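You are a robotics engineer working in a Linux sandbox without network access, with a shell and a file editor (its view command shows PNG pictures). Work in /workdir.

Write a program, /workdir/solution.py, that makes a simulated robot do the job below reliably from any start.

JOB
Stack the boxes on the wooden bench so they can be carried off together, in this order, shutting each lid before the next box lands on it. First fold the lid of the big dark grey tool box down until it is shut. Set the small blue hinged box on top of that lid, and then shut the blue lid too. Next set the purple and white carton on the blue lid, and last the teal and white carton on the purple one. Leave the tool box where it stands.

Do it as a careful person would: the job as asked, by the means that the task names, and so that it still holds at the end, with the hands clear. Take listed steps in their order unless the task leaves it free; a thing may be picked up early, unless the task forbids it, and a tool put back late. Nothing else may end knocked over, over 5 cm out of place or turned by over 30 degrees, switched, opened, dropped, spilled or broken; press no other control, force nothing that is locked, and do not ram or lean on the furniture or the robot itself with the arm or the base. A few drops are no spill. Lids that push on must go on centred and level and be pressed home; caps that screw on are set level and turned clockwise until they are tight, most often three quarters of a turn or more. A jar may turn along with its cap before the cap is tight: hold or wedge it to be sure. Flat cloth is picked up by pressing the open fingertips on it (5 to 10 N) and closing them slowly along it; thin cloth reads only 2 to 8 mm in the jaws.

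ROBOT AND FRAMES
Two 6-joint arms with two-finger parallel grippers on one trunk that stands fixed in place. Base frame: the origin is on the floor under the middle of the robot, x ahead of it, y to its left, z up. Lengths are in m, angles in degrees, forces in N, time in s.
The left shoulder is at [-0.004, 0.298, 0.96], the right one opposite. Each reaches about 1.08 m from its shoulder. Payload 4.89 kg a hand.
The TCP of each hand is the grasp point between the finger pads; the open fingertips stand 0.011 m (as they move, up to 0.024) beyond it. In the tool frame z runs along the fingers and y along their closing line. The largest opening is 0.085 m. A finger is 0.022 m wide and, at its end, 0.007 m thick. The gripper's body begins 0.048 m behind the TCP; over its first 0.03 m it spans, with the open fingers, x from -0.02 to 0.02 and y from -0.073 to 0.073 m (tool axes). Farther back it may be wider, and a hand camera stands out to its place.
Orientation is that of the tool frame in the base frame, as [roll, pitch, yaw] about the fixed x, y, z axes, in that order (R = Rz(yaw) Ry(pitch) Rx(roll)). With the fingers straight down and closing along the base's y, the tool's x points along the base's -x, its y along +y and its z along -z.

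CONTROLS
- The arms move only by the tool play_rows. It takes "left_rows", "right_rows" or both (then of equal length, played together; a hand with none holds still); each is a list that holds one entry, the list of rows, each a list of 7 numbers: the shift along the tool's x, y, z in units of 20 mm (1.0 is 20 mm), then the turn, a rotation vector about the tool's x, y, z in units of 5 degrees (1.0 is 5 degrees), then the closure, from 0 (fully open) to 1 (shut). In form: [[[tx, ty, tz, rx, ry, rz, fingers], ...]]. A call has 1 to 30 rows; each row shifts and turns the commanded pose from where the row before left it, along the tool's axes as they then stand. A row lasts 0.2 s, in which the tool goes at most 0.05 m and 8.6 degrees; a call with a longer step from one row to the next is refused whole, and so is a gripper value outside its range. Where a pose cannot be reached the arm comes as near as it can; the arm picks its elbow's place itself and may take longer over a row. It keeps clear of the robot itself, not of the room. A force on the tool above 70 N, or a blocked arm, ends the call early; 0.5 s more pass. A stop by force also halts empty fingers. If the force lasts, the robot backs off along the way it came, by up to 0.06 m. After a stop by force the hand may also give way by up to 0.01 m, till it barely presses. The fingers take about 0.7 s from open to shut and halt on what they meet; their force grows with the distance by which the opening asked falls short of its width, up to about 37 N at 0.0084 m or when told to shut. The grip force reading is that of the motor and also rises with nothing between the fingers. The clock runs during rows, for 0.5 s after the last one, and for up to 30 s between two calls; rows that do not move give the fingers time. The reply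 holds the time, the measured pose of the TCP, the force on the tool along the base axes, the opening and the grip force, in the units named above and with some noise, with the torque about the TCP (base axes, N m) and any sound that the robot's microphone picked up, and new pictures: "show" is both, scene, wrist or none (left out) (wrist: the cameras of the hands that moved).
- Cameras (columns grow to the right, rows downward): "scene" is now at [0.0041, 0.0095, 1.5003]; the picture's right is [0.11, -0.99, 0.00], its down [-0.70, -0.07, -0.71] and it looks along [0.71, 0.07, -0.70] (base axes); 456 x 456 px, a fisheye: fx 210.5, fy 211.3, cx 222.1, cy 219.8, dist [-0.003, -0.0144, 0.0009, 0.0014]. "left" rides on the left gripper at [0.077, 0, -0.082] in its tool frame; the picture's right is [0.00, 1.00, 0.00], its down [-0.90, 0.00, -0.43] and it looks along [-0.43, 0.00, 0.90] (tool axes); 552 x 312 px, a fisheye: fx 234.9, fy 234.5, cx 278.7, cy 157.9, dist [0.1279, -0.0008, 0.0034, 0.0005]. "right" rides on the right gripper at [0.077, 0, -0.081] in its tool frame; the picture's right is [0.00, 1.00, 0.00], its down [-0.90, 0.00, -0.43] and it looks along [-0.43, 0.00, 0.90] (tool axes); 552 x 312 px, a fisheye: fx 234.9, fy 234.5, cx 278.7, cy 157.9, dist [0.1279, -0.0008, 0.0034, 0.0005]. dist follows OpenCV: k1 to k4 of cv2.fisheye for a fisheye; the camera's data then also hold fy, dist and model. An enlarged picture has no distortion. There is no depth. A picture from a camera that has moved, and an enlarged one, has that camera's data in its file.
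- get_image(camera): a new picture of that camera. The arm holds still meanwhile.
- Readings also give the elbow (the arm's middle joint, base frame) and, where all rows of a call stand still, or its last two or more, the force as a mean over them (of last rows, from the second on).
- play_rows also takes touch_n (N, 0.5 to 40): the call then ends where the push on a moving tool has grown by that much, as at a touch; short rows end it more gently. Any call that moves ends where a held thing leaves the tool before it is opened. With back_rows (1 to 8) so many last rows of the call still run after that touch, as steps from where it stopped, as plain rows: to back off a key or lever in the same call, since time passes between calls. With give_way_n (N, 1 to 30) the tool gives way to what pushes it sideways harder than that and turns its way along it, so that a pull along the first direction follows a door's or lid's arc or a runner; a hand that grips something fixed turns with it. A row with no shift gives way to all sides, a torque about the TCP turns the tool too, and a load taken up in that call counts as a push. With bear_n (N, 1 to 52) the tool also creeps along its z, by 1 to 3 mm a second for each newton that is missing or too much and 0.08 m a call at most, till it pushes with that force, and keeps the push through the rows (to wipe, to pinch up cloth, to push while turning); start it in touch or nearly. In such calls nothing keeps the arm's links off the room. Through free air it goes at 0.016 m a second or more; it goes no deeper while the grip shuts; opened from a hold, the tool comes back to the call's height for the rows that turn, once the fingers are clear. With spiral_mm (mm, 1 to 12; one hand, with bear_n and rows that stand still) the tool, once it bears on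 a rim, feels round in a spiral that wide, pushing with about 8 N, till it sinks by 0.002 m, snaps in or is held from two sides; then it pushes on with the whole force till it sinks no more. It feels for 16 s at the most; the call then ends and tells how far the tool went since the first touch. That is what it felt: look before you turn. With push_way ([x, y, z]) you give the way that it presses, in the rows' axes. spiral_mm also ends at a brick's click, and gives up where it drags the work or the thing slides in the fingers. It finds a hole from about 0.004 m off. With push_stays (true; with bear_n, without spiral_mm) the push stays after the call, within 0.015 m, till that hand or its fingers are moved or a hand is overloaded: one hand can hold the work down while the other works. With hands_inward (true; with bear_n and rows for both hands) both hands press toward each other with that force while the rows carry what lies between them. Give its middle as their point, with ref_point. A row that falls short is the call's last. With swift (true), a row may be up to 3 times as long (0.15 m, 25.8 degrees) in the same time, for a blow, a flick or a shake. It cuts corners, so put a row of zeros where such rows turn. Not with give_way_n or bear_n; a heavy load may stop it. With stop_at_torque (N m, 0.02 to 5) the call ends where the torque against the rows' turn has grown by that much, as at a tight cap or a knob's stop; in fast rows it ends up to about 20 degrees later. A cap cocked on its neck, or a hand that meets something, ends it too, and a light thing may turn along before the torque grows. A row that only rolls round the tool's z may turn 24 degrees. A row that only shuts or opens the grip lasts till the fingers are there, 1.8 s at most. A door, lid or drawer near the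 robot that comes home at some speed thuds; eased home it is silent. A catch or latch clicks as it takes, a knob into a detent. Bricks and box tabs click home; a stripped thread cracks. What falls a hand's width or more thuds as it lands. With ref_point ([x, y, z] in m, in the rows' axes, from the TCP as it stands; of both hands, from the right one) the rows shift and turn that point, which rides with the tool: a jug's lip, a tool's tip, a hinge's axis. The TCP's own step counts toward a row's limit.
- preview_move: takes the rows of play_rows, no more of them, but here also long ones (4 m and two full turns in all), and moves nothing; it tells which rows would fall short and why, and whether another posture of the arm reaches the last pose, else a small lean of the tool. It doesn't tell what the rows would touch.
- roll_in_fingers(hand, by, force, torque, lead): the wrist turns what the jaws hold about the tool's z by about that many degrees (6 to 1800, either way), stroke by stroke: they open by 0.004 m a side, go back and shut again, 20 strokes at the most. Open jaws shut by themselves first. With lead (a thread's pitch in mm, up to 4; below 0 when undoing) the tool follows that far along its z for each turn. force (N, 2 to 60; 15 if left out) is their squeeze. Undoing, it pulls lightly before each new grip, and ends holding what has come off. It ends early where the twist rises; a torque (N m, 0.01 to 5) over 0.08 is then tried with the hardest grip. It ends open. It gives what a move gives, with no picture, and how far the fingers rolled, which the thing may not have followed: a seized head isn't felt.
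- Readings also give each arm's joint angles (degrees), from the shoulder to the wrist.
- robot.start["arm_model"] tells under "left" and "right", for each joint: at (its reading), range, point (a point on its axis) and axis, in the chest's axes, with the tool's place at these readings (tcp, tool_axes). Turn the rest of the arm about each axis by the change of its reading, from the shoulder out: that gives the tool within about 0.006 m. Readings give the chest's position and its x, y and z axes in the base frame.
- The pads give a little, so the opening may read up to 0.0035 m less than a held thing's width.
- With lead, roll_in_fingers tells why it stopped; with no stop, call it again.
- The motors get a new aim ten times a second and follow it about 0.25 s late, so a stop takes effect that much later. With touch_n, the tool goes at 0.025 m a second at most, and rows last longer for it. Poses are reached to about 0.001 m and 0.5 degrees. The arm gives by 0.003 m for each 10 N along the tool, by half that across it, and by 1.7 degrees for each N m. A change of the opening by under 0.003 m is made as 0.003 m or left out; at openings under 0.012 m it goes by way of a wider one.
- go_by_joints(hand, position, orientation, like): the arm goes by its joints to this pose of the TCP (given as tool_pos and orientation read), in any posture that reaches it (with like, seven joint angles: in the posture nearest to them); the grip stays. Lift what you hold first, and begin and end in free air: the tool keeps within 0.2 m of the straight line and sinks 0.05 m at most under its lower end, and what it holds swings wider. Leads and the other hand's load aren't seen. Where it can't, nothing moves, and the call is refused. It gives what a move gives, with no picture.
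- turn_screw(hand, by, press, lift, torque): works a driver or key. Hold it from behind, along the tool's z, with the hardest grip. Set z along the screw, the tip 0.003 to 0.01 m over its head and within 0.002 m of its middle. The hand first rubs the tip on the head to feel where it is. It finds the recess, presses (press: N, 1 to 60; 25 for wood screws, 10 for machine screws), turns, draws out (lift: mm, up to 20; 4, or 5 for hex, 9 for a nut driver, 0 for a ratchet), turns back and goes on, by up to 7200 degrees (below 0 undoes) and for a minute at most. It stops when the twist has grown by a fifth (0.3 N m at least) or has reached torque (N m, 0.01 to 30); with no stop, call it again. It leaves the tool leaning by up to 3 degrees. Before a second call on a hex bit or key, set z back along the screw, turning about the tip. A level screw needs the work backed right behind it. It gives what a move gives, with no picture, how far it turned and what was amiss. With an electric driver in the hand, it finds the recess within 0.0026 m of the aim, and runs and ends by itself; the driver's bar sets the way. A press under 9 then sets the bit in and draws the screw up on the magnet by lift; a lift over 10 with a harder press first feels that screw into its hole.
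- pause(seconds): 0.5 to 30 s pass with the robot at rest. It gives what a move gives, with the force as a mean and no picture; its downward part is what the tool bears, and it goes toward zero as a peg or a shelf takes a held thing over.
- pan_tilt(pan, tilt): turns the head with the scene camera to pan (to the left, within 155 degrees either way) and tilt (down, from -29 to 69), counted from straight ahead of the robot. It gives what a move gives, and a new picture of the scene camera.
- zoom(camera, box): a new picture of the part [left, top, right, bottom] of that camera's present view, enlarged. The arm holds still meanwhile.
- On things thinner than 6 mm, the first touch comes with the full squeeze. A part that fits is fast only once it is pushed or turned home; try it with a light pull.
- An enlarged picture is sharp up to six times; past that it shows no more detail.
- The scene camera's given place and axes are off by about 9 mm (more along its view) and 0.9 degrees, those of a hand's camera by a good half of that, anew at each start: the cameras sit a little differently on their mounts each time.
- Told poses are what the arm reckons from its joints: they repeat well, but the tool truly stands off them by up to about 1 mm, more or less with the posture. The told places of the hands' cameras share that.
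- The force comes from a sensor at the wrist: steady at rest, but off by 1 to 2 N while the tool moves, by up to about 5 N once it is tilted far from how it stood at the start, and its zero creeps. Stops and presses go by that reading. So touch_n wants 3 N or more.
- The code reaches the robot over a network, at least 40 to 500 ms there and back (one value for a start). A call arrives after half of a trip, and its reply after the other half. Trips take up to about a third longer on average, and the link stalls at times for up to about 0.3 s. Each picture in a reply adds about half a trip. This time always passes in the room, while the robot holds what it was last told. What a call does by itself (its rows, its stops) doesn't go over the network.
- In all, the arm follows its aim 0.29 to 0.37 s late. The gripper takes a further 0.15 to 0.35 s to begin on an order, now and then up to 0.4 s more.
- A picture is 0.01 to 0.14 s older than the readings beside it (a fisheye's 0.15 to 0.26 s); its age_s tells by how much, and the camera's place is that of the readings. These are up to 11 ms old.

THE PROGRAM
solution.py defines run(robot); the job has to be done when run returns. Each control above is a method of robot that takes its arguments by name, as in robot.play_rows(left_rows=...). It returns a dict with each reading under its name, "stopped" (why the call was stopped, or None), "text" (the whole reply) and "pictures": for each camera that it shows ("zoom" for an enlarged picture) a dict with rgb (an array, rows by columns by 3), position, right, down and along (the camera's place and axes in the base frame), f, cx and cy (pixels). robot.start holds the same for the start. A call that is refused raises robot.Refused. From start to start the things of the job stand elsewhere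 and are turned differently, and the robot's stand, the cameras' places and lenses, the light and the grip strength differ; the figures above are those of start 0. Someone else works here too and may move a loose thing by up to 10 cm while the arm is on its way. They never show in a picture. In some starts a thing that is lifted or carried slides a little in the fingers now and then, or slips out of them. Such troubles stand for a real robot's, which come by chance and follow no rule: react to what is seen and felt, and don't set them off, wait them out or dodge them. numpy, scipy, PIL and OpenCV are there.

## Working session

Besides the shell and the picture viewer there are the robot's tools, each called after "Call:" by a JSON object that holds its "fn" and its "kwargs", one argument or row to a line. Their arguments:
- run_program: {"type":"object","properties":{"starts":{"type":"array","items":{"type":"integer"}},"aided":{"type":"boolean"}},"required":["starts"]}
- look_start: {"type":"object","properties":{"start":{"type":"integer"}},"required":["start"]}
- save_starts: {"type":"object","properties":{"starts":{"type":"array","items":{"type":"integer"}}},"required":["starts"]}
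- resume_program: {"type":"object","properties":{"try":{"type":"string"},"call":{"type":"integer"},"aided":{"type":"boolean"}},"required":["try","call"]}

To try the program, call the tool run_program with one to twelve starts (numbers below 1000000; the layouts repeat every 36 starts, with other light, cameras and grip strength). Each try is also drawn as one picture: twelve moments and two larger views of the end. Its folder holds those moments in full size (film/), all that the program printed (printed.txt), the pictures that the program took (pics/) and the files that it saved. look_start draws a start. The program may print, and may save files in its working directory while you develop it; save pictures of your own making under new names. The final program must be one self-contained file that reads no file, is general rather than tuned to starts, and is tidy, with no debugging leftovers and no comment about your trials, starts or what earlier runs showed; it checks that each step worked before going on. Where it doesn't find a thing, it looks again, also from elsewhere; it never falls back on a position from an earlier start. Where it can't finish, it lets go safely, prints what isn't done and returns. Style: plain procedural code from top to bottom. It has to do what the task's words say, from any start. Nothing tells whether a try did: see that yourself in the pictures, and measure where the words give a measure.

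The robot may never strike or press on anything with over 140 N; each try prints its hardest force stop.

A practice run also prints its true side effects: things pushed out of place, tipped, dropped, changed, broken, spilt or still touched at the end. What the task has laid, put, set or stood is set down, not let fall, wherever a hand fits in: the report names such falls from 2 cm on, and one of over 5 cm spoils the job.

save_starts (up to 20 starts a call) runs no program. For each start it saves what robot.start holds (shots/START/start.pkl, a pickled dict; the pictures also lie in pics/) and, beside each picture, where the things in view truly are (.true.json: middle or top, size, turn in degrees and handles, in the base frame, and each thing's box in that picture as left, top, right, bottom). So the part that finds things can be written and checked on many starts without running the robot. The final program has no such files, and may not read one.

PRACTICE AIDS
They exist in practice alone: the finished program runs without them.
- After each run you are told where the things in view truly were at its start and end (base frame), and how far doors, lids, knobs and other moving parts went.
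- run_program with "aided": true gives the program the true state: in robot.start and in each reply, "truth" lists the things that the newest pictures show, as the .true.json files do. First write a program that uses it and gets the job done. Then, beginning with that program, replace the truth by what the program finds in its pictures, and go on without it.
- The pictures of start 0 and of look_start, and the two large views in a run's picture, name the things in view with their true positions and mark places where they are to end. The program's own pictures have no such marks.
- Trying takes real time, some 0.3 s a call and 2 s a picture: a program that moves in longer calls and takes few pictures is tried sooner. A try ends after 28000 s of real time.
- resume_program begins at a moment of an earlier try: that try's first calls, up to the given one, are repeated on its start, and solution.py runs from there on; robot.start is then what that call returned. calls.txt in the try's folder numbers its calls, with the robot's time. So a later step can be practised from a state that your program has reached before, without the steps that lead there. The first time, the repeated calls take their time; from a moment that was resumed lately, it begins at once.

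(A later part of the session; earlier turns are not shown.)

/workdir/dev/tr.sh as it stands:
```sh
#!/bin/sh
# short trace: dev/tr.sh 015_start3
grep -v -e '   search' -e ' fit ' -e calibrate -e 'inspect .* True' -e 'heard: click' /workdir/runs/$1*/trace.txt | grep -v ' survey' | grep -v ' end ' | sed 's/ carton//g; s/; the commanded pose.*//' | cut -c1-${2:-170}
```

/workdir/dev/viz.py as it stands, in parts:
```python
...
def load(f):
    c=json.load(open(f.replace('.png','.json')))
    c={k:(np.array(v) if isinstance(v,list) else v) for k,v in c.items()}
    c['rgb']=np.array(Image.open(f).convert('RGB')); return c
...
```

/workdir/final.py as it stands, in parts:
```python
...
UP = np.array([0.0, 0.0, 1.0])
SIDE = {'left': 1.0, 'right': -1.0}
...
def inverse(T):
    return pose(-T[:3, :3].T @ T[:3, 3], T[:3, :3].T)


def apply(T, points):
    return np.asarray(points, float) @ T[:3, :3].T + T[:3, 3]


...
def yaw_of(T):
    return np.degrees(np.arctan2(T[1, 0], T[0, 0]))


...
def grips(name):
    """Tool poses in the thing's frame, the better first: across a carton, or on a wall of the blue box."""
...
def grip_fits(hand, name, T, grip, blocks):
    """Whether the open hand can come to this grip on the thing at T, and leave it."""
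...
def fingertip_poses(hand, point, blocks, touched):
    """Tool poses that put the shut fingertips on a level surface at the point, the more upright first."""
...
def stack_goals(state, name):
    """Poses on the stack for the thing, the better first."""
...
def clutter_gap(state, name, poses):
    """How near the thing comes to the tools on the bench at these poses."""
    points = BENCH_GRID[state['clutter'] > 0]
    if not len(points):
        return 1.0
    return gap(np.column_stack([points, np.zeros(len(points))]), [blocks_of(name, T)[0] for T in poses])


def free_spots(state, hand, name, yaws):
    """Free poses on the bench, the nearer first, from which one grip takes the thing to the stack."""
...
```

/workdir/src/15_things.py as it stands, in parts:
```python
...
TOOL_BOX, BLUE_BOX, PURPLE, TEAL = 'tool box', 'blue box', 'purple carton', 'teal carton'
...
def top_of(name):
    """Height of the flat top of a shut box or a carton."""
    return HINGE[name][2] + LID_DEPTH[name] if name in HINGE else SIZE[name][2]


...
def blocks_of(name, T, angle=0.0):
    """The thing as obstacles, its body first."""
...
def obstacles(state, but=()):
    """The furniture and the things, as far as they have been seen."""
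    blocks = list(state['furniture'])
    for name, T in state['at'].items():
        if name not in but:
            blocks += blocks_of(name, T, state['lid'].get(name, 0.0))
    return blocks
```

Call:
{"fn": "run_program", "kwargs": {
  "starts": [0,1,3,4,5,6,7,8],
  "aided": true
}}

```text
start 0: the program ran to its end; ended at 396 s after 161 calls; force stops 0; side effects: none; picture: runs/015_start0/film.png
truly, at the start (base frame, m): second tool box lid middle [0.99, 0.1, 1.117], turned to 105.0 degrees (shut 0.0, open 105.0); lunch box middle [0.695, -0.445, 0.921], turned 81.0 degrees; lunch box lid middle [0.584, -0.428, 1.01], turned to 105.0 degrees (shut 0.0, open 105.0); staple carton middle [0.975, 0.422, 0.922], turned 49.0 degrees; anchor carton middle [0.713, 0.374, 0.922], turned 113.0 degrees
truly, at the end (base frame, m): second tool box lid middle [0.774, 0.104, 1.067], turned to -0.0 degrees (shut 0.0, open 105.0); lunch box middle [0.778, -0.054, 1.101], turned 0.0 degrees; lunch box lid middle [0.778, -0.056, 1.146], turned to -0.0 degrees (shut 0.0, open 105.0); staple carton middle [0.781, -0.046, 1.176], turned 0.0 degrees; anchor carton middle [0.783, -0.046, 1.221], turned -179.0 degrees
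truly, parts that move: second tool box lid turns from 0 (shut) to 105 (open) degrees: 105 at the start, -0 to 105 on the way, -0 at the end; lunch box lid turns from 0 (shut) to 105 (open) degrees: 105 at the start, -0 to 105 on the way, -0 at the end; key blank drawer slides from 0 (shut) to 160 (open) mm: -0 at the start, -0 to -0 on the way, -0 at the end; cord cleat drawer slides from 0 (shut) to 160 (open) mm: 0 at the start, 0 to 0 on the way, 0 at the end; mending plate drawer slides from 0 (shut) to 160 (open) mm: -0 at the start, -0 to -0 on the way, -0 at the end; stair button drawer slides from 0 (shut) to 160 (open) mm: 0 at the start, 0 to 0 on the way, 0 at the end; hinge pin drawer slides from 0 (shut) to 160 (open) mm: 0 at the start, 0 to 0 on the way, 0 at the end; top fitting chest drawer slides from 0 (shut) to 215 (open) mm: 0 at the start, 0 to 0 on the way, 0 at the end
done

start 1: the program ran to its end; ended at 300 s after 121 calls; force stops 0; side effects: none; picture: runs/015_start1/film.png
truly, at the start (base frame, m): second tool box lid middle [1.008, 0.05, 1.117], turned to 105.0 degrees (shut 0.0, open 105.0); lunch box middle [0.733, -0.5, 0.921], turned 104.0 degrees; lunch box lid middle [0.625, -0.528, 1.01], turned to 105.0 degrees (shut 0.0, open 105.0); staple carton middle [0.714, 0.338, 0.922], turned -53.0 degrees
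truly, at the end (base frame, m): second tool box lid middle [0.832, 0.05, 1.067], turned to -0.0 degrees (shut 0.0, open 105.0); lunch box middle [0.83, -0.107, 1.101], turned -2.0 degrees; lunch box lid middle [0.83, -0.109, 1.147], turned to -0.0 degrees (shut 0.0, open 105.0); staple carton middle [0.831, -0.096, 1.176], turned -17.0 degrees; anchor carton middle [1.011, 0.222, 0.922], turned 0.0 degrees; spring clamp middle [1.102, 0.362, 0.912], turned -82.0 degrees; spring clamp middle [1.232, 0.359, 0.912], turned -90.0 degrees; cord cleat drawer middle [1.198, 0.342, 1.172], slid to 0.0 (shut 0.0, open 0.16); stair button drawer middle [1.198, 0.457, 1.172], slid to 0.0 (shut 0.0, open 0.16); g clamp middle [1.07, 0.6, 0.913], turned -90.0 degrees; cross screwdriver middle [0.923, 0.58, 0.915], turned -70.0 degrees; key blank drawer middle [1.198, 0.342, 1.247], slid to -0.0 (shut 0.0, open 0.16); closet rod socket drawer middle [1.198, 0.457, 1.247], slid to -0.0 (shut 0.0, open 0.16); tool box middle [0.833, 0.05, 0.961], turned -90.0 degrees; mirror clip drawer middle [1.198, 0.572, 1.172], slid to -0.0 (shut 0.0, open 0.16); g clamp middle [1.21, 0.6, 0.913], turned -90.0 degrees
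truly, parts that move: second tool box lid turns from 0 (shut) to 105 (open) degrees: 105 at the start, -0 to 105 on the way, -0 at the end; lunch box lid turns from 0 (shut) to 105 (open) degrees: 105 at the start, -0 to 105 on the way, -0 at the end; key blank drawer slides from 0 (shut) to 160 (open) mm: -0 at the start, -0 to -0 on the way, -0 at the end; cord cleat drawer slides from 0 (shut) to 160 (open) mm: 0 at the start, 0 to 0 on the way, 0 at the end; mending plate drawer slides from 0 (shut) to 160 (open) mm: 0 at the start, 0 to 0 on the way, 0 at the end; closet rod socket drawer slides from 0 (shut) to 160 (open) mm: -0 at the start, -0 to -0 on the way, -0 at the end; stair button drawer slides from 0 (shut) to 160 (open) mm: 0 at the start, 0 to 0 on the way, 0 at the end; hinge pin drawer slides from 0 (shut) to 160 (open) mm: 0 at the start, 0 to 0 on the way, 0 at the end
Not done: the teal carton can neither be gripped nor drawn out

start 3: the program ran to its end; ended at 285 s after 120 calls; force stops 0; side effects: none; picture: runs/015_start3/film.png
truly, at the start (base frame, m): second tool box lid middle [0.945, -0.028, 1.117], turned to 105.0 degrees (shut 0.0, open 105.0); lunch box middle [0.778, -0.592, 0.921], turned 29.0 degrees; lunch box lid middle [0.724, -0.494, 1.01], turned to 105.0 degrees (shut 0.0, open 105.0); staple carton middle [0.66, 0.469, 0.922], turned -128.0 degrees; anchor carton middle [0.698, 0.236, 0.922], turned 14.0 degrees
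truly, at the end (base frame, m): second tool box lid middle [0.761, -0.026, 1.067], turned to -0.0 degrees (shut 0.0, open 105.0); lunch box middle [0.769, -0.188, 1.101], turned 0.0 degrees; lunch box lid middle [0.769, -0.19, 1.147], turned to -0.0 degrees (shut 0.0, open 105.0); staple carton middle [0.767, -0.179, 1.176], turned 150.0 degrees; anchor carton middle [0.698, 0.236, 0.922], turned 14.0 degrees; tool box middle [0.762, -0.026, 0.961], turned -89.0 degrees; cross screwdriver middle [0.86, 0.502, 0.915], turned -70.0 degrees; spring clamp middle [1.102, 0.312, 0.912], turned -82.0 degrees
truly, parts that move: second tool box lid turns from 0 (shut) to 105 (open) degrees: 105 at the start, -0 to 105 on the way, -0 at the end; lunch box lid turns from 0 (shut) to 105 (open) degrees: 105 at the start, -0 to 105 on the way, -0 at the end; key blank drawer slides from 0 (shut) to 160 (open) mm: -0 at the start, -0 to -0 on the way, -0 at the end; cord cleat drawer slides from 0 (shut) to 160 (open) mm: 0 at the start, 0 to 0 on the way, 0 at the end; mending plate drawer slides from 0 (shut) to 160 (open) mm: -0 at the start, -0 to -0 on the way, -0 at the end; top fitting chest drawer slides from 0 (shut) to 215 (open) mm: 0 at the start, 0 to 0 on the way, 0 at the end; second fitting chest drawer slides from 0 (shut) to 215 (open) mm: 0 at the start, 0 to 0 on the way, 0 at the end; third fitting chest drawer slides from 0 (shut) to 215 (open) mm: 0 at the start, 0 to 0 on the way, 0 at the end
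Not done: the teal carton can neither be gripped nor drawn out

start 4: the program ran to its end; ended at 391 s after 157 calls; force stops 0; side effects: none; picture: runs/015_start4/film.png
truly, at the start (base frame, m): second tool box lid middle [0.945, 0.131, 1.117], turned to 105.0 degrees (shut 0.0, open 105.0); lunch box middle [0.731, -0.37, 0.921], turned 167.0 degrees; lunch box lid middle [0.705, -0.479, 1.01], turned to 105.0 degrees (shut 0.0, open 105.0); staple carton middle [0.732, 0.565, 0.922], turned 154.0 degrees; anchor carton middle [0.842, 0.399, 0.922], turned 17.0 degrees
truly, at the end (base frame, m): second tool box lid middle [0.764, 0.131, 1.067], turned to -0.0 degrees (shut 0.0, open 105.0); lunch box middle [0.764, -0.035, 1.101], turned -2.0 degrees; lunch box lid middle [0.764, -0.037, 1.146], turned to -0.0 degrees (shut 0.0, open 105.0); staple carton middle [0.766, -0.021, 1.176], turned 179.0 degrees; anchor carton middle [0.765, -0.021, 1.221], turned 179.0 degrees
truly, parts that move: second tool box lid turns from 0 (shut) to 105 (open) degrees: 105 at the start, -0 to 105 on the way, -0 at the end; lunch box lid turns from 0 (shut) to 105 (open) degrees: 105 at the start, -0 to 105 on the way, -0 at the end; key blank drawer slides from 0 (shut) to 160 (open) mm: -0 at the start, -0 to -0 on the way, -0 at the end; cord cleat drawer slides from 0 (shut) to 160 (open) mm: 0 at the start, 0 to 0 on the way, 0 at the end; mending plate drawer slides from 0 (shut) to 160 (open) mm: -0 at the start, -0 to -0 on the way, -0 at the end; closet rod socket drawer slides from 0 (shut) to 160 (open) mm: -0 at the start, -0 to -0 on the way, -0 at the end; stair button drawer slides from 0 (shut) to 160 (open) mm: 0 at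 the start, 0 to 0 on the way, 0 at the end; top fitting chest drawer slides from 0 (shut) to 215 (open) mm: 0 at the start, 0 to 0 on the way, 0 at the end
done

start 5: the program ran to its end; ended at 350 s after 147 calls; force stops 0; side effects: none; picture: runs/015_start5/film.png
truly, at the start (base frame, m): second tool box lid middle [0.945, 0.133, 1.117], turned to 105.0 degrees (shut 0.0, open 105.0); lunch box middle [0.73, -0.326, 0.921], turned 171.0 degrees; lunch box lid middle [0.713, -0.437, 1.01], turned to 105.0 degrees (shut 0.0, open 105.0); staple carton middle [0.714, 0.484, 0.922], turned 98.0 degrees; anchor carton middle [0.811, 0.482, 0.922], turned -69.0 degrees
truly, at the end (base frame, m): second tool box lid middle [0.768, 0.133, 1.067], turned to -0.0 degrees (shut 0.0, open 105.0); lunch box middle [0.766, -0.032, 1.101], turned -2.0 degrees; lunch box lid middle [0.766, -0.035, 1.146], turned to -0.0 degrees (shut 0.0, open 105.0); staple carton middle [0.771, -0.023, 1.176], turned 178.0 degrees; anchor carton middle [0.768, -0.022, 1.221], turned 178.0 degrees
truly, parts that move: second tool box lid turns from 0 (shut) to 105 (open) degrees: 105 at the start, -0 to 105 on the way, -0 at the end; lunch box lid turns from 0 (shut) to 105 (open) degrees: 105 at the start, -0 to 105 on the way, -0 at the end; key blank drawer slides from 0 (shut) to 160 (open) mm: -0 at the start, -0 to -0 on the way, -0 at the end; cord cleat drawer slides from 0 (shut) to 160 (open) mm: 0 at the start, 0 to 0 on the way, 0 at the end; mending plate drawer slides from 0 (shut) to 160 (open) mm: -0 at the start, -0 to -0 on the way, -0 at the end; closet rod socket drawer slides from 0 (shut) to 160 (open) mm: -0 at the start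, -0 to -0 on the way, -0 at the end; stair button drawer slides from 0 (shut) to 160 (open) mm: 0 at the start, 0 to 0 on the way, 0 at the end; top fitting chest drawer slides from 0 (shut) to 215 (open) mm: 0 at the start, 0 to 0 on the way, 0 at the end
done

start 6: the program ran to its end; ended at 509 s after 247 calls; force stops 0; side effects: none; picture: runs/015_start6/film.png
truly, at the start (base frame, m): second tool box lid middle [0.99, 0.0, 1.117], turned to 105.0 degrees (shut 0.0, open 105.0); lunch box middle [0.713, -0.365, 0.921], turned 178.0 degrees; lunch box lid middle [0.71, -0.477, 1.01], turned to 105.0 degrees (shut 0.0, open 105.0); staple carton middle [0.682, 0.436, 0.922], turned -114.0 degrees; anchor carton middle [0.99, 0.183, 0.922], turned -27.0 degrees
truly, at the end (base frame, m): second tool box lid middle [0.813, 0.0, 1.067], turned to -0.0 degrees (shut 0.0, open 105.0); lunch box middle [0.814, -0.156, 1.101], turned -1.0 degrees; lunch box lid middle [0.814, -0.159, 1.147], turned to -0.0 degrees (shut 0.0, open 105.0); staple carton middle [0.774, 0.439, 0.922], turned -120.0 degrees; anchor carton middle [0.99, 0.183, 0.922], turned -27.0 degrees; cross screwdriver middle [0.905, 0.53, 0.915], turned -70.0 degrees; g clamp middle [1.07, 0.55, 0.913], turned -90.0 degrees; rubber mallet middle [0.76, 0.87, 0.929], turned -85.0 degrees; spring clamp middle [1.102, 0.312, 0.912], turned -82.0 degrees; tool box middle [0.814, 0.0, 0.961], turned -90.0 degrees
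truly, parts that move: second tool box lid turns from 0 (shut) to 105 (open) degrees: 105 at the start, -0 to 105 on the way, -0 at the end; lunch box lid turns from 0 (shut) to 105 (open) degrees: 105 at the start, -0 to 105 on the way, -0 at the end; key blank drawer slides from 0 (shut) to 160 (open) mm: -0 at the start, -0 to -0 on the way, -0 at the end; cord cleat drawer slides from 0 (shut) to 160 (open) mm: 0 at the start, 0 to 0 on the way, 0 at the end; mending plate drawer slides from 0 (shut) to 160 (open) mm: -0 at the start, -0 to -0 on the way, -0 at the end; stair button drawer slides from 0 (shut) to 160 (open) mm: 0 at the start, 0 to 0 on the way, 0 at the end; top fitting chest drawer slides from 0 (shut) to 215 (open) mm: 0 at the start, 0 to 0 on the way, 0 at the end; second fitting chest drawer slides from 0 (shut) to 215 (open) mm: 0 at the start, 0 to 0 on the way, 0 at the end
Not done: the purple carton could not be put in its place

start 7: the program ran to its end; ended at 304 s after 140 calls; force stops 0; side effects: none; picture: runs/015_start7/film.png
truly, at the start (base frame, m): second tool box lid middle [0.945, 0.138, 1.117], turned to 105.0 degrees (shut 0.0, open 105.0); lunch box middle [0.753, -0.289, 0.921], turned -81.0 degrees; lunch box lid middle [0.863, -0.272, 1.01], turned to 105.0 degrees (shut 0.0, open 105.0); staple carton middle [0.659, 0.683, 0.922], turned -151.0 degrees; anchor carton middle [0.962, 0.479, 0.922], turned -54.0 degrees
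truly, at the end (base frame, m): second tool box lid middle [0.769, 0.138, 1.067], turned to -0.0 degrees (shut 0.0, open 105.0); lunch box middle [0.766, -0.02, 1.101], turned -3.0 degrees; lunch box lid middle [0.766, -0.022, 1.146], turned to -0.0 degrees (shut 0.0, open 105.0); staple carton middle [0.768, -0.012, 1.176], turned 177.0 degrees; anchor carton middle [0.768, -0.013, 1.221], turned -3.0 degrees
truly, parts that move: second tool box lid turns from 0 (shut) to 105 (open) degrees: 105 at the start, -0 to 105 on the way, -0 at the end; lunch box lid turns from 0 (shut) to 105 (open) degrees: 105 at the start, -0 to 105 on the way, -0 at the end; key blank drawer slides from 0 (shut) to 160 (open) mm: -0 at the start, -0 to -0 on the way, -0 at the end; cord cleat drawer slides from 0 (shut) to 160 (open) mm: 0 at the start, 0 to 0 on the way, 0 at the end; mending plate drawer slides from 0 (shut) to 160 (open) mm: -0 at the start, -0 to -0 on the way, -0 at the end; closet rod socket drawer slides from 0 (shut) to 160 (open) mm: -0 at the start, -0 to -0 on the way, -0 at the end; stair button drawer slides from 0 (shut) to 160 (open) mm: 0 at the start, 0 to 0 on the way, 0 at the end; hinge pin drawer slides from 0 (shut) to 160 (open) mm: 0 at the start, 0 to 0 on the way, 0 at the end
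done

start 8: the program ran to its end; ended at 475 s after 219 calls; force stops 0; side effects: none; picture: runs/015_start8/film.png
truly, at the start (base frame, m): second tool box lid middle [0.995, 0.11, 1.117], turned to 105.0 degrees (shut 0.0, open 105.0); lunch box middle [0.772, -0.408, 0.921], turned 136.0 degrees; lunch box lid middle [0.695, -0.489, 1.01], turned to 105.0 degrees (shut 0.0, open 105.0); staple carton middle [0.72, 0.502, 0.922], turned -41.0 degrees; anchor carton middle [0.746, 0.616, 0.922], turned -20.0 degrees
truly, at the end (base frame, m): second tool box lid middle [0.819, 0.11, 1.067], turned to -0.0 degrees (shut 0.0, open 105.0); lunch box middle [0.816, -0.045, 1.101], turned -2.0 degrees; lunch box lid middle [0.815, -0.048, 1.146], turned to -0.0 degrees (shut 0.0, open 105.0); staple carton middle [0.816, -0.04, 1.176], turned 178.0 degrees; anchor carton middle [0.816, -0.04, 1.221], turned 178.0 degrees
truly, parts that move: second tool box lid turns from 0 (shut) to 105 (open) degrees: 105 at the start, -0 to 105 on the way, -0 at the end; lunch box lid turns from 0 (shut) to 105 (open) degrees: 105 at the start, -0 to 105 on the way, -0 at the end; key blank drawer slides from 0 (shut) to 160 (open) mm: -0 at the start, -0 to -0 on the way, -0 at the end; cord cleat drawer slides from 0 (shut) to 160 (open) mm: 0 at the start, 0 to 0 on the way, 0 at the end; mending plate drawer slides from 0 (shut) to 160 (open) mm: -0 at the start, -0 to -0 on the way, -0 at the end; closet rod socket drawer slides from 0 (shut) to 160 (open) mm: -0 at the start, -0 to -0 on the way, -0 at the end; stair button drawer slides from 0 (shut) to 160 (open) mm: 0 at the start, 0 to 0 on the way, 0 at the end; hinge pin drawer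 slides from 0 (shut) to 160 (open) mm: 0 at the start, 0 to 0 on the way, 0 at the end
done
```

```bash
cd /workdir; dev/tr.sh 015_start0; echo; dev/tr.sh 015_start3; echo;  dev/tr.sh 015_start6 | tail -n +12 | head -40
```

```text
 40    88 fold tool True (0.821 0.097 0.900 -1) err 45.6 -6.7 -0.5 yaw -3.6 tilt 0/0 [2.2, 105.0]
 43    92 handle True (0.781 0.101 0.900 3) err 5.7 -3.0 -0.5 yaw -0.1 tilt 0/0
 50   110 press tool box True [-0.0, 105.0]
 53   114 handle True (0.777 0.102 0.900 2) err 1.8 -2.1 -0.5 yaw -0.8 tilt 0/0
 61   136 plan right blue box goal (0.783 -0.056 1.079 92) grip (0.02 0.10) lean 0 0.2s
 68   151 take blue box True w 0.0051 34.7 (0.697 -0.445 0.904 171) err 1.7 0.6 3.3 yaw 0.3 tilt 1/0
 72   164 in hand w 0.0031 32.7 nominal (0.782 -0.056 1.108 92) err 3.1 -1.7 15.2 yaw 1.0 tilt 1/7 | seen (0.776 -0.057 1.092 92) err -0.4 -1.4 -1.1 yaw 1.0 tilt 8/7
 76   174 carried blue box (0.783 -0.056 1.079 92) err 1.9 -1.9 -0.5 yaw 0.2 tilt 0/0
 85   202 fold blue (0.782 -0.056 1.079 93) err 4.3 -2.2 -0.5 yaw 2.9 tilt 0/0 [-0.0, 2.6]
 96   233 press blue box True [-0.0, -0.0]
106   260 plan left purple None 0.0s
106   260 plan left purple goal (0.904 0.427 0.900 40) grip (-0.00 0.00) lean 15 0.1s
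112   273 take purple True w 0.0597 7.5 (0.975 0.422 0.900 48) err 0.4 -0.2 -0.5 yaw -0.6 tilt 0/0
113   273    STOP stopped in row 14 (left hand): the held thing left the tool
115   281 carried purple (0.904 0.427 0.900 40) err 77.2 -15.8 0.5 yaw 1.0 tilt 0/0
121   292 plan left purple goal (0.782 -0.046 1.154 0) grip (-0.00 0.00) lean 25 0.0s
127   306 take purple True w 0.0597 7.5 (0.828 0.443 0.901 38) err 0.5 0.1 1.1 yaw -0.7 tilt 0/0
131   316 in hand w 0.0597 7.4 nominal (0.782 -0.046 1.184 1) err 1.0 -0.1 9.9 yaw -0.5 tilt 0/2 | seen (0.784 -0.046 1.174 1) err 1.9 -0.0 -0.9 yaw -0.5 tilt 3/2
135   324 carried purple (0.782 -0.046 1.154 0) err -0.4 0.2 0.5 yaw 0.3 tilt 0/0
142   338 plan left teal goal (0.782 -0.047 1.199 -180) grip (0.00 0.00) lean 30 0.1s
148   351 take teal True w 0.0597 6.7 (0.712 0.373 0.900 113) err 0.4 -0.4 -0.4 yaw 0.2 tilt 0/0
152   366 in hand w 0.0593 7.2 nominal (0.783 -0.046 1.230 -180) err -0.4 -0.5 5.0 yaw 0.5 tilt 0/2 | seen (0.784 -0.046 1.223 -180) err -0.2 -0.4 -1.3 yaw 0.4 tilt 1/2
156   375 carried teal (0.782 -0.047 1.199 -180) err -0.7 -0.5 0.5 yaw -0.8 tilt 0/0

 40    89 fold tool True (0.774 -0.029 0.900 -1) err 11.9 -3.4 -0.5 yaw -2.4 tilt 0/0 [2.3, 105.0]
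 43    93 handle True (0.769 -0.027 0.900 1) err 6.7 -1.4 -0.5 yaw -0.4 tilt 0/0
 50   112 press tool box True [-0.0, 105.0]
 53   119 handle True (0.764 -0.027 0.900 1) err 2.3 -0.8 -0.5 yaw -0.2 tilt 0/0
 57   132 plan right blue box goal (0.767 -0.185 1.079 91) grip (-0.07 -0.00) lean 0 0.1s
 63   144 take blue box True w 0.0048 39.2 (0.775 -0.593 0.905 119) err -3.3 1.0 3.8 yaw -0.2 tilt 2/1
 66   152 in hand w 0.0027 37.6 nominal (0.768 -0.186 1.110 91) err -2.4 3.5 13.6 yaw -0.4 tilt 0/9 | seen (0.768 -0.193 1.096 91) err -1.2 -0.4 -0.8 yaw -0.1 tilt 9/9
 70   161 carried blue box (0.767 -0.185 1.079 91) err -3.4 3.2 -0.5 yaw -0.2 tilt 0/0
 79   191 fold blue (0.772 -0.190 1.079 91) err 3.9 -2.3 -0.5 yaw 1.4 tilt 0/0 [-0.0, 2.6]
 92   223 press blue box True [-0.0, -0.0]
100   239 plan left purple goal (0.769 -0.180 1.154 150) grip (0.00 0.00) lean 35 0.1s
106   251 take purple True w 0.0597 7.8 (0.663 0.471 0.899 -127) err 2.0 2.0 -1.4 yaw 0.5 tilt 0/0
110   262 in hand w 0.0597 7.4 nominal (0.769 -0.180 1.182 150) err 2.2 -1.6 -0.6 yaw 0.0 tilt 0/1 | seen (0.768 -0.180 1.183 150) err 1.0 -0.9 0.8 yaw 0.0 tilt 1/1
114   271 carried purple (0.769 -0.180 1.154 150) err 2.1 -1.3 0.5 yaw -0.1 tilt 0/0
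120   285 plan left teal None 0.0s
120   285 plan left teal None 0.0s

106   227 plan left purple goal (0.775 0.439 0.900 -120) grip (-0.00 0.00) lean 0 0.1s
112   241 take purple True w 0.0595 6.6 (0.682 0.435 0.900 -114) err 0.2 -0.8 -0.8 yaw 0.1 tilt 0/0
115   244 in hand w 0.0595 6.4 nominal (0.775 0.437 0.930 -120) err -0.4 -0.4 0.1 yaw 0.1 tilt 0/0 | seen (0.774 0.436 0.927 -120) err -0.9 -1.3 -2.1 yaw 0.1 tilt 1/0
119   252 carried purple (0.775 0.439 0.900 -120) err 0.5 0.6 0.5 yaw 0.0 tilt 0/0
122   260 plan left purple None 0.1s
122   260 plan left purple goal (0.775 0.439 0.900 -120) grip (-0.00 0.00) lean 0 0.1s
128   274 take purple True w 0.0595 6.0 (0.775 0.438 0.900 -120) err -0.2 0.8 -0.4 yaw -0.2 tilt 0/0
131   276 in hand w 0.0595 6.1 nominal (0.775 0.439 0.930 -120) err 0.2 0.9 -0.3 yaw -0.1 tilt 0/0 | seen (0.774 0.437 0.928 -120) err -0.5 -0.4 -2.8 yaw -0.1 tilt 1/0
135   284 carried purple (0.775 0.439 0.900 -120) err 0.5 -0.4 0.5 yaw 0.0 tilt 0/0
138   292 plan left purple None 0.1s
138   292 plan left purple goal (0.775 0.439 0.900 -120) grip (-0.00 0.00) lean 0 0.1s
144   305 take purple True w 0.0595 6.7 (0.775 0.438 0.900 -120) err 0.1 0.5 -0.4 yaw 0.2 tilt 0/0
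147   308 in hand w 0.0595 6.2 nominal (0.775 0.438 0.930 -120) err 0.4 0.5 0.5 yaw 0.2 tilt 0/0 | seen (0.775 0.437 0.928 -120) err -0.4 -0.9 -1.9 yaw 0.2 tilt 1/0
151   316 carried purple (0.775 0.439 0.900 -120) err -0.5 0.6 0.5 yaw 0.0 tilt 0/0
154   324 plan left purple None 0.1s
154   324 plan left purple goal (0.775 0.439 0.900 -120) grip (-0.00 0.00) lean 0 0.1s
160   338 take purple True w 0.0595 6.4 (0.775 0.438 0.900 -120) err 0.2 0.1 -0.1 yaw 0.0 tilt 0/0
163   340 in hand w 0.0595 6.1 nominal (0.774 0.439 0.930 -120) err 0.3 0.1 0.4 yaw 0.0 tilt 0/0 | seen (0.773 0.437 0.927 -120) err -0.5 -1.2 -2.2 yaw 0.0 tilt 1/0
167   348 carried purple (0.775 0.439 0.900 -120) err 0.5 -0.4 0.5 yaw 0.0 tilt 0/0
170   356 plan left purple None 0.1s
170   356 plan left purple goal (0.775 0.439 0.900 -120) grip (-0.00 0.00) lean 0 0.1s
176   369 take purple True w 0.0595 6.8 (0.774 0.438 0.900 -120) err -0.6 -0.7 -0.6 yaw -0.1 tilt 0/0
179   372 in hand w 0.0595 5.9 nominal (0.774 0.439 0.930 -120) err -0.7 -0.2 0.3 yaw -0.1 tilt 0/0 | seen (0.774 0.438 0.927 -120) err -0.7 -0.4 -2.2 yaw -0.1 tilt 1/0
183   380 carried purple (0.775 0.439 0.900 -120) err -0.5 -0.4 0.5 yaw 0.0 tilt 0/0
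186   388 plan left purple None 0.1s
186   388 plan left purple goal (0.775 0.439 0.900 -120) grip (-0.00 0.00) lean 0 0.1s
192   402 take purple True w 0.0595 6.6 (0.776 0.439 0.901 -120) err 0.0 0.2 0.1 yaw 0.0 tilt 0/0
195   404 in hand w 0.0595 5.5 nominal (0.775 0.439 0.930 -120) err 0.1 0.0 0.6 yaw 0.0 tilt 0/0 | seen (0.774 0.437 0.927 -120) err -0.7 -1.4 -2.8 yaw 0.0 tilt 1/0
199   412 carried purple (0.775 0.439 0.900 -120) err -0.5 -0.4 0.5 yaw 0.0 tilt 0/0
202   420 plan left purple None 0.1s
202   420 plan left purple goal (0.775 0.439 0.900 -120) grip (-0.00 0.00) lean 0 0.1s
208   434 take purple True w 0.0595 6.4 (0.775 0.438 0.900 -120) err 0.2 0.4 -0.0 yaw 0.0 tilt 0/0
211   436 in hand w 0.0595 6.3 nominal (0.774 0.439 0.930 -120) err 0.4 0.5 0.7 yaw 0.0 tilt 0/0 | seen (0.774 0.437 0.928 -120) err -0.1 -0.3 -1.7 yaw 0.0 tilt 1/0
215   445 carried purple (0.775 0.439 0.900 -120) err 0.5 0.6 0.5 yaw 0.0 tilt 0/0
218   452 plan left purple None 0.1s
218   452 plan left purple goal (0.775 0.439 0.900 -120) grip (-0.00 0.00) lean 0 0.1s
224   466 take purple True w 0.0595 6.4 (0.775 0.438 0.900 -119) err -0.1 0.0 0.9 yaw 0.6 tilt 0/0
227   468 in hand w 0.0595 6.2 nominal (0.774 0.439 0.930 -120) err -0.1 -0.2 -0.1 yaw 0.1 tilt 0/0 | seen (0.773 0.438 0.929 -120) err -0.4 -0.7 -2.0 yaw 0.1 tilt 1/0
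231   477 carried purple (0.775 0.439 0.900 -120) err -0.5 -0.4 0.5 yaw 0.0 tilt 0/0
234   484 plan left purple None 0.1s
```

```bash
cd /workdir; cat dev/p1.py | head -50; python3 - <<'E'
import json
L=json.load(open('/workdir/dev/layouts.json'))
print(type(L), (L[0] if isinstance(L,list) else list(L.items())[0]))
E
dev/tr.sh 015_start1 | tail -8
```

```text
import json,time,sys
for f in ('10_head','15_things','20_arm','50_plan'): exec(open('src/%s.py'%f).read())
lay=json.load(open('dev/layouts.json'))
def make(k):
    l=lay[str(k)]; c=l['chest']
    return {'at':{n:standing(*l[n]) for n in SIZE},'lid':{TOOL_BOX:0,BLUE_BOX:105},
      'furniture':[block(np.eye(4),[0.5,-1,0.5],[1.5,1.5,0.9]),block(np.eye(4),[c-0.025,-0.8,0.9],[1.5,-0.06,1.27]),block(np.eye(4),[c+0.09,0.2,1.08],[1.5,1.5,1.45])]}
def desc(g):
    return 'p(%.2f %.2f) lean %d cam %d'%(g[0,3],g[1,3],round(np.degrees(np.arccos(-g[2,2]))),np.sign(g[2,0]))
if __name__=='__main__':
  for k in range(36):
    s=make(k); out='%2d'%k; t0=time.time()
    goal=s['at'][TOOL_BOX]@standing(0,-0.157,90,top_of(TOOL_BOX))
    p=plan_carry('right',BLUE_BOX,s['at'][BLUE_BOX],[goal],obstacles(s,[BLUE_BOX]))
    out+=' blue %s %.1fs'%(p and desc(p[1]),time.time()-t0)
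    s['at'][BLUE_BOX]=goal; s['lid'][BLUE_BOX]=0
    base=goal@pose([0.012,0,top_of(BLUE_BOX)])
    for n in (PURPLE,TEAL):
        t0=time.time(); res=[]
        for y in (0,-15,-30,-45,-90):
            goals=[standing(*base[:2,3],y+f,base[2,3]) for f in (0,180)]
            p=plan_carry('left',n,s['at'][n],goals,obstacles(s,[n]))
            res.append(round(np.degrees(np.arccos(-p[1][2,2]))) if p else None)
        out+=' | %s %.1fs'%(res,time.time()-t0)
        s['at'][n]=standing(*base[:2,3],-30,base[2,3]); base=shifted(base,UP*0.045)
    print(out,flush=True)
<class 'dict'> ('0', {'tool box': [0.8150000000000001, 0.1, 0], 'blue box': [0.695, -0.445, 171.0], 'purple carton': [0.975, 0.422, 49.0], 'teal carton': [0.713, 0.374, 113.0], 'chest': 0.985})
 80   196 fold blue (0.836 -0.109 1.079 90) err 6.1 -1.8 -0.5 yaw 1.6 tilt 0/0 [-0.0, 2.6]
 93   231 press blue box True [-0.0, -0.0]
102   255 plan left purple goal (0.835 -0.098 1.154 -18) grip (-0.00 0.00) lean 35 0.1s
108   268 take purple True w 0.0592 10.5 (0.716 0.336 0.900 -53) err 1.2 -2.1 -1.0 yaw -0.4 tilt 0/0
111   276 in hand w 0.0592 10.4 nominal (0.833 -0.098 1.184 -18) err 2.2 -1.6 -0.2 yaw -0.5 tilt 0/0 | seen none
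115   286 carried purple (0.835 -0.098 1.154 -18) err 3.8 -1.8 0.5 yaw -0.5 tilt 0/0
121   300 plan left teal None 0.0s
121   300 plan left teal None 0.0s
```

```bash
cd /workdir; python3 - <<'E'
import pickle
LOG=pickle.load(open('/workdir/runs/015_start1/log.pkl','rb'))
print([(e['n'],e['by']) for e in LOG][-8:])
E
python3 dev/lv.py 015_start1 /tmp/a.png 3 500 $(python3 -c "
import pickle
print(*[e['n'] for e in pickle.load(open('/workdir/runs/015_start1/log.pkl','rb'))][-3:])")
```

```text
[(75, 'inspect'), (84, 'inspect'), (96, 'inspect'), (102, 'inspect'), (105, 'take'), (111, 'grip_seen'), (118, 'inspect'), (121, 'inspect')]
(500, 1500, 3)
```

View /tmp/a.png

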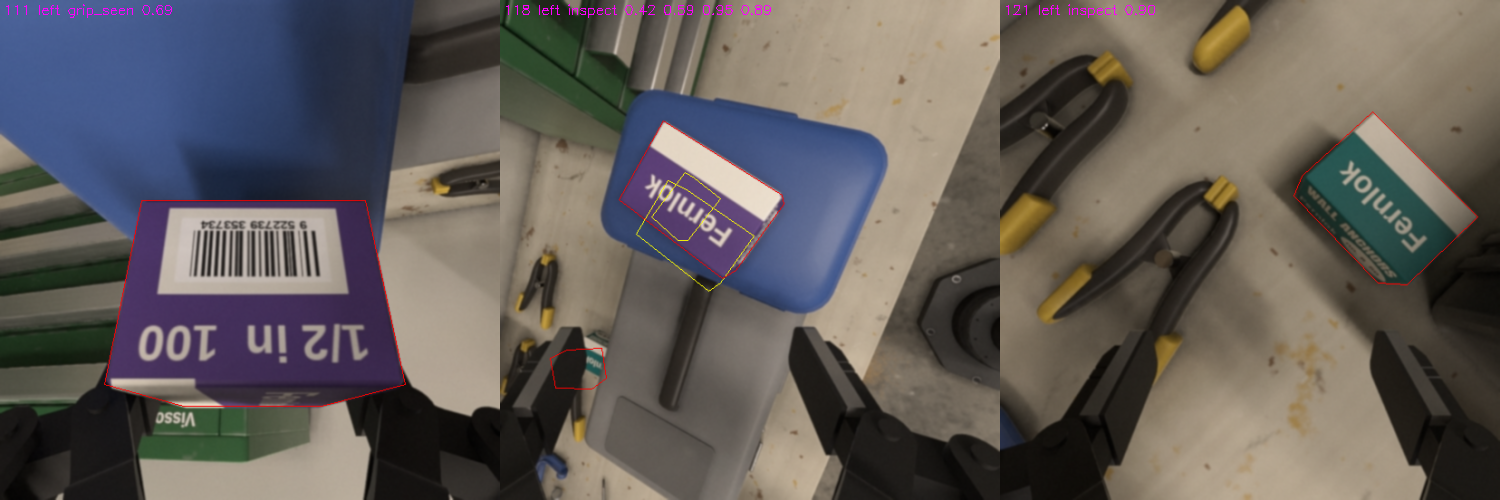

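```bash
cd /workdir; cat > dev/d1.py <<'E'
import sys,pickle,glob,json
sys.path.insert(0,'/workdir'); from final import *
s=pickle.load(open(glob.glob('runs/%s*/state.pkl'%sys.argv[1])[0],'rb'))
name=TEAL; hand='left'; T=s['at'][name]
print({n:(np.round(T[:3,3],3),round(yaw_of(T))) for n,T in s['at'].items()})
for into,half in s['furniture']: print(np.round(inverse(into)[:3,3]-half,3),np.round(inverse(into)[:3,3]+half,3))
blocks,own=obstacles(s,[name]),blocks_of(name,T)
t=list(fingertip_poses(hand,apply(T,UP*top_of(name)),blocks,own)); print('touches',len(t),[np.round(x[:3,2],2) for x in t[:5]])
print('spots',[(np.round(x[:2,3],2)) for x in itertools.islice(free_spots(s,hand,name,[yaw_of(T)]),5)])
print('stack goals', [[hand for hand in SIDE if any(grip_fits(hand,name,g,grip,blocks) for grip in grips(name))] for g in stack_goals(s,name)])
print('clutter gap',clutter_gap(s,name,[T]))
c=s['clutter'].reshape(len(np.arange(0.55,1.2,0.008)),-1)
cv2.imwrite('/tmp/a.png',cv2.resize(255-c[::-1,::-1]*255,None,fx=4,fy=4,interpolation=0))
E
python3 dev/d1.py 015_start1; python3 - <<'E'
import json
L=json.load(open('/workdir/dev/layouts.json'))
for k,l in L.items():
    b=l['tool box']; print(k,'box',round(b[0],3),b[1],'chest',l['chest'],'purple',l['purple carton'],'teal',l['teal carton'],'blue',l['blue box'])
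E
```

```text
{'tool box': (array([0.835, 0.049, 0.9  ]), 0), 'blue box': (array([ 0.834, -0.11 ,  1.079]), 87), 'purple carton': (array([ 0.832, -0.096,  1.154]), -18), 'teal carton': (array([1.012, 0.222, 0.9  ]), 0)}
[ 0.5 -1.   0.5] [1.6 1.5 0.9]
[ 0.967 -0.9    0.   ] [ 1.6  -0.06  1.27]
[ 1.082 -0.06   1.08 ] [1.6  1.5  1.45]
touches 6 [array([ 0.23, -0.67, -0.71]), array([ 0.23, -0.67, -0.71]), array([ 0.25, -0.72, -0.64]), array([ 0.25, -0.72, -0.64]), array([ 0.27, -0.77, -0.57])]
spots []
stack goals [['right'], ['right'], ['right'], ['right'], ['right'], ['right'], ['right'], ['right'], [], []]
clutter gap -0.010000000000000044
0 box 0.815 0.1 chest 0.985 purple [0.975, 0.422, 49.0] teal [0.713, 0.374, 113.0] blue [0.695, -0.445, 171.0]
1 box 0.833 0.05 chest 0.993 purple [0.714, 0.338, -53.0] teal [1.011, 0.222, 0.0] blue [0.733, -0.5, 194.0]
2 box 0.786 0.1 chest 0.955 purple [0.637, 0.391, 162.0] teal [0.68, 0.546, 13.0] blue [0.744, -0.411, 218.0]
3 box 0.77 -0.028 chest 0.975 purple [0.66, 0.469, -128.0] teal [0.698, 0.236, 14.0] blue [0.778, -0.592, 119.0]
4 box 0.77 0.131 chest 0.98 purple [0.732, 0.565, 154.0] teal [0.842, 0.399, 17.0] blue [0.731, -0.37, 257.0]
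5 box 0.77 0.133 chest 0.98 purple [0.714, 0.484, 98.0] teal [0.811, 0.482, -69.0] blue [0.73, -0.326, 261.0]
6 box 0.815 0.0 chest 0.993 purple [0.682, 0.436, -114.0] teal [0.99, 0.183, -27.0] blue [0.713, -0.365, 268.0]
7 box 0.77 0.138 chest 0.98 purple [0.659, 0.683, -151.0] teal [0.962, 0.479, -54.0] blue [0.753, -0.289, 9.0]
8 box 0.82 0.11 chest 0.98 purple [0.72, 0.502, -41.0] teal [0.746, 0.616, -20.0] blue [0.772, -0.408, 226.0]
9 box 0.767 0.05 chest 1.037 purple [0.821, 0.327, 88.0] teal [0.968, 0.232, -51.0] blue [0.827, -0.493, 84.0]
10 box 0.77 0.052 chest 0.98 purple [0.659, 0.337, 44.0] teal [0.847, 0.326, 180.0] blue [0.744, -0.507, 150.0]
11 box 0.808 0.05 chest 0.98 purple [0.712, 0.436, 122.0] teal [0.916, 0.325, -132.0] blue [0.744, -0.464, 266.0]
12 box 0.782 0.0 chest 0.98 purple [0.863, 0.363, -150.0] teal [0.7, 0.471, 95.0] blue [0.692, -0.549, -40.0]
13 box 0.821 0.05 chest 1.005 purple [0.639, 0.144, 98.0] teal [0.975, 0.356, 91.0] blue [0.705, -0.345, -63.0]
14 box 0.757 0.05 chest 0.98 purple [0.705, 0.385, 92.0] teal [0.65, 0.553, -124.0] blue [0.702, -0.54, 158.0]
15 box 0.77 0.083 chest 0.98 purple [0.663, 0.442, 76.0] teal [0.761, 0.409, 115.0] blue [0.735, -0.339, 32.0]
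16 box 0.82 0.106 chest 1.045 purple [0.698, 0.42, 166.0] teal [0.784, 0.555, -83.0] blue [0.846, -0.215, -72.0]
17 box 0.72 0.092 chest 0.98 purple [0.632, 0.597, 138.0] teal [0.914, 0.436, -133.0] blue [0.673, -0.421, 128.0]
18 box 0.72 0.05 chest 0.98 purple [0.673, 0.403, -172.0] teal [0.822, 0.336, -19.0] blue [0.732, -0.356, 37.0]
19 box 0.72 0.105 chest 0.98 purple [0.613, 0.396, 38.0] teal [0.83, 0.454, 76.0] blue [0.738, -0.326, 85.0]
20 box 0.813 0.05 chest 1.01 purple [0.967, 0.397, -101.0] teal [0.988, 0.196, -52.0] blue [0.745, -0.466, 48.0]
21 box 0.77 0.036 chest 0.98 purple [0.71, 0.421, -127.0] teal [0.992, 0.383, 107.0] blue [0.797, -0.452, 17.0]
22 box 0.765 0.1 chest 1.05 purple [0.703, 0.423, -87.0] teal [0.908, 0.398, -77.0] blue [0.893, -0.255, 189.0]
23 box 0.77 0.044 chest 0.98 purple [0.761, 0.349, 102.0] teal [0.928, 0.323, -75.0] blue [0.723, -0.53, 70.0]
24 box 0.77 0.069 chest 0.98 purple [0.726, 0.355, -132.0] teal [0.879, 0.43, 37.0] blue [0.721, -0.307, -58.0]
25 box 0.72 0.067 chest 0.98 purple [0.641, 0.472, 26.0] teal [0.811, 0.406, 119.0] blue [0.677, -0.382, 198.0]
26 box 0.753 0.05 chest 0.98 purple [0.847, 0.351, 62.0] teal [0.724, 0.51, -18.0] blue [0.721, -0.427, 129.0]
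27 box 0.829 0.1 chest 0.98 purple [0.751, 0.48, 122.0] teal [1.019, 0.248, 123.0] blue [0.788, -0.5, -33.0]
28 box 0.743 0.05 chest 0.995 purple [0.9, 0.355, 34.0] teal [0.929, 0.189, 112.0] blue [0.791, -0.419, -56.0]
29 box 0.77 0.032 chest 0.975 purple [0.931, 0.295, 147.0] teal [0.959, 0.175, -100.0] blue [0.715, -0.421, -76.0]
30 box 0.767 0.1 chest 0.98 purple [0.687, 0.4, 90.0] teal [0.802, 0.421, -34.0] blue [0.819, -0.273, -36.0]
31 box 0.678 0.1 chest 0.937 purple [0.623, 0.621, -172.0] teal [0.921, 0.38, 113.0] blue [0.739, -0.427, 222.0]
32 box 0.72 0.003 chest 0.98 purple [0.681, 0.3, -45.0] teal [0.843, 0.34, -115.0] blue [0.754, -0.554, 84.0]
33 box 0.725 0.0 chest 0.98 purple [0.744, 0.363, -78.0] teal [0.882, 0.246, -82.0] blue [0.759, -0.435, 135.0]
34 box 0.721 0.1 chest 0.98 purple [0.654, 0.471, -118.0] teal [0.933, 0.473, 94.0] blue [0.8, -0.396, -75.0]
35 box 0.785 0.05 chest 1.055 purple [0.762, 0.528, -69.0] teal [0.998, 0.299, 158.0] blue [0.812, -0.495, 82.0]
```

```bash
cd /workdir; dev/tr.sh 015_start8 | tail -n +12; echo; dev/tr.sh 015_start4 | tail -n +12;  grep -h "fold tool\|STOP" runs/015*/trace.txt | cut -c1-110
```

```text
 90   180 carried blue box (0.818 -0.047 1.079 89) err -0.1 -2.2 -0.5 yaw 0.2 tilt 0/0
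 99   206 fold blue (0.819 -0.047 1.079 90) err 2.8 -2.2 -0.5 yaw 1.8 tilt 0/0 [-0.0, 2.6]
112   236 press blue box True [-0.0, -0.0]
121   256 plan left purple goal (0.818 -0.038 1.154 178) grip (0.00 0.00) lean 30 0.1s
127   268 take purple True w 0.0596 5.6 (0.717 0.501 0.900 -41) err -1.6 0.3 -0.4 yaw -0.4 tilt 0/0
131   277 in hand w 0.0596 6.1 nominal (0.816 -0.040 1.184 178) err 0.8 0.3 2.0 yaw -0.3 tilt 0/1 | seen (0.815 -0.040 1.178 178) err -0.2 0.4 -3.2 yaw -0.3 tilt 0/1
135   285 carried purple (0.818 -0.038 1.154 178) err 2.3 2.0 0.5 yaw -0.3 tilt 0/0
144   306 plan left teal goal (0.815 -0.040 1.199 178) grip (0.00 0.00) lean 35 0.1s
150   317 take teal True w 0.0596 5.7 (0.745 0.618 0.901 -21) err -1.2 0.9 1.1 yaw 0.3 tilt 0/0
151   317    STOP stopped in row 14 (left hand): the held thing left the tool
151   317     ['heard: thud']
153   324 carried teal (0.815 -0.040 1.199 178) err 83.5 -576.6 299.5 yaw -116.3 tilt 0/0
165   355 inspect left teal False
172   366 plan left teal goal (0.815 -0.040 1.199 178) grip (0.00 0.00) lean 35 0.0s
178   379 take teal True w 0.0596 5.6 (0.731 0.538 0.901 -67) err -1.3 0.8 0.6 yaw -0.8 tilt 0/0
179   379    STOP stopped in row 5 (left hand): the held thing left the tool
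181   384 carried teal (0.815 -0.040 1.199 178) err 83.5 -576.6 299.5 yaw -115.3 tilt 0/0
193   416 inspect left teal False
200   426 plan left teal goal (0.815 -0.040 1.199 178) grip (0.00 0.00) lean 35 0.0s
206   438 take teal True w 0.0596 5.6 (0.731 0.537 0.901 -67) err -0.6 -0.2 0.0 yaw -0.2 tilt 0/0
210   448 in hand w 0.0596 5.8 nominal (0.815 -0.040 1.229 178) err -1.0 0.4 5.6 yaw -0.3 tilt 0/3 | seen (0.815 -0.040 1.221 178) err -0.8 0.4 -2.2 yaw -0.3 tilt 1/3
214   455 carried teal (0.815 -0.040 1.199 178) err -0.5 0.4 0.5 yaw -0.3 tilt 0/0

104   249 take purple False w 0.08 0.0 (0.717 0.571 0.952 154) err 43.7 19.1 52.5 yaw -1.0 tilt 1/0
104   249 carried purple (0.733 0.563 0.900 154) err 60.0 10.9 0.5 yaw -1.0 tilt 0/0
107   256 plan left purple goal (0.769 -0.023 1.154 179) grip (0.00 0.00) lean 20 0.1s
113   269 take purple True w 0.0593 11.1 (0.674 0.550 0.900 155) err 1.2 -1.2 -0.6 yaw -0.3 tilt 1/0
118   286 in hand w 0.0593 11.4 nominal (0.766 -0.023 1.186 178) err -0.4 -2.2 4.8 yaw -0.6 tilt 0/1 | seen (0.765 -0.023 1.181 178) err -0.8 -2.2 -0.2 yaw -0.6 tilt 0/1
122   296 carried purple (0.769 -0.023 1.154 179) err 2.9 -2.5 0.5 yaw -0.5 tilt 0/0
130   317 plan left teal None 0.0s
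130   317 plan left teal None 0.0s
134   328 dragged teal (0.789 0.418 0.900 17) err -2.7 -1.3 0.5 yaw -3.2 tilt 0/0 0.2s
138   334 plan left teal goal (0.766 -0.024 1.199 179) grip (0.00 0.00) lean 25 0.1s
144   346 take teal True w 0.0593 11.0 (0.793 0.417 0.900 20) err 0.6 -2.2 -0.3 yaw -0.3 tilt 0/0
148   360 in hand w 0.0593 11.5 nominal (0.765 -0.023 1.230 179) err -1.0 -1.7 0.9 yaw -0.4 tilt 0/1 | seen (0.765 -0.023 1.229 179) err -0.9 -1.7 -0.1 yaw -0.4 tilt 1/1
152   370 carried teal (0.766 -0.024 1.199 179) err 1.3 -3.1 0.5 yaw -0.2 tilt 0/0
 40    88 fold tool True (0.821 0.097 0.900 -1) err 45.6 -6.7 -0.5 yaw -3.6 tilt 0/0 [2.2, 105.0]
113   273    STOP stopped in row 14 (left hand): the held thing left the tool; the commanded pose is now the m
 40    85 fold tool True (0.837 0.051 0.900 1) err 3.9 0.8 -0.5 yaw 0.7 tilt 0/0 [2.0, 105.0]
 40    89 fold tool True (0.774 -0.029 0.900 -1) err 11.9 -3.4 -0.5 yaw -2.4 tilt 0/0 [2.3, 105.0]
 40    88 fold tool True (0.770 0.130 0.900 -0) err 4.7 -0.8 -0.5 yaw -1.4 tilt 0/0 [2.3, 105.0]
 40    82 fold tool True (0.773 0.136 0.900 0) err 4.2 3.0 -0.5 yaw 0.0 tilt 0/0 [2.1, 105.0]
 40    74 fold tool True (0.818 0.001 0.900 0) err 4.2 0.9 -0.5 yaw 0.4 tilt 0/0 [2.4, 105.0]
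 40    78 fold tool True (0.778 0.139 0.900 -0) err 7.8 1.2 -0.5 yaw -0.3 tilt 0/0 [2.2, 105.0]
 40    72 fold tool True (0.826 0.111 0.900 0) err 5.9 0.8 -0.5 yaw 0.0 tilt 0/0 [2.4, 105.0]
 66   126    STOP stopped in row 7 (right hand): the held thing left the tool; the commanded pose is now the m
151   317    STOP stopped in row 14 (left hand): the held thing left the tool; the commanded pose is now the m
179   379    STOP stopped in row 5 (left hand): the held thing left the tool; the commanded pose is now the me
```

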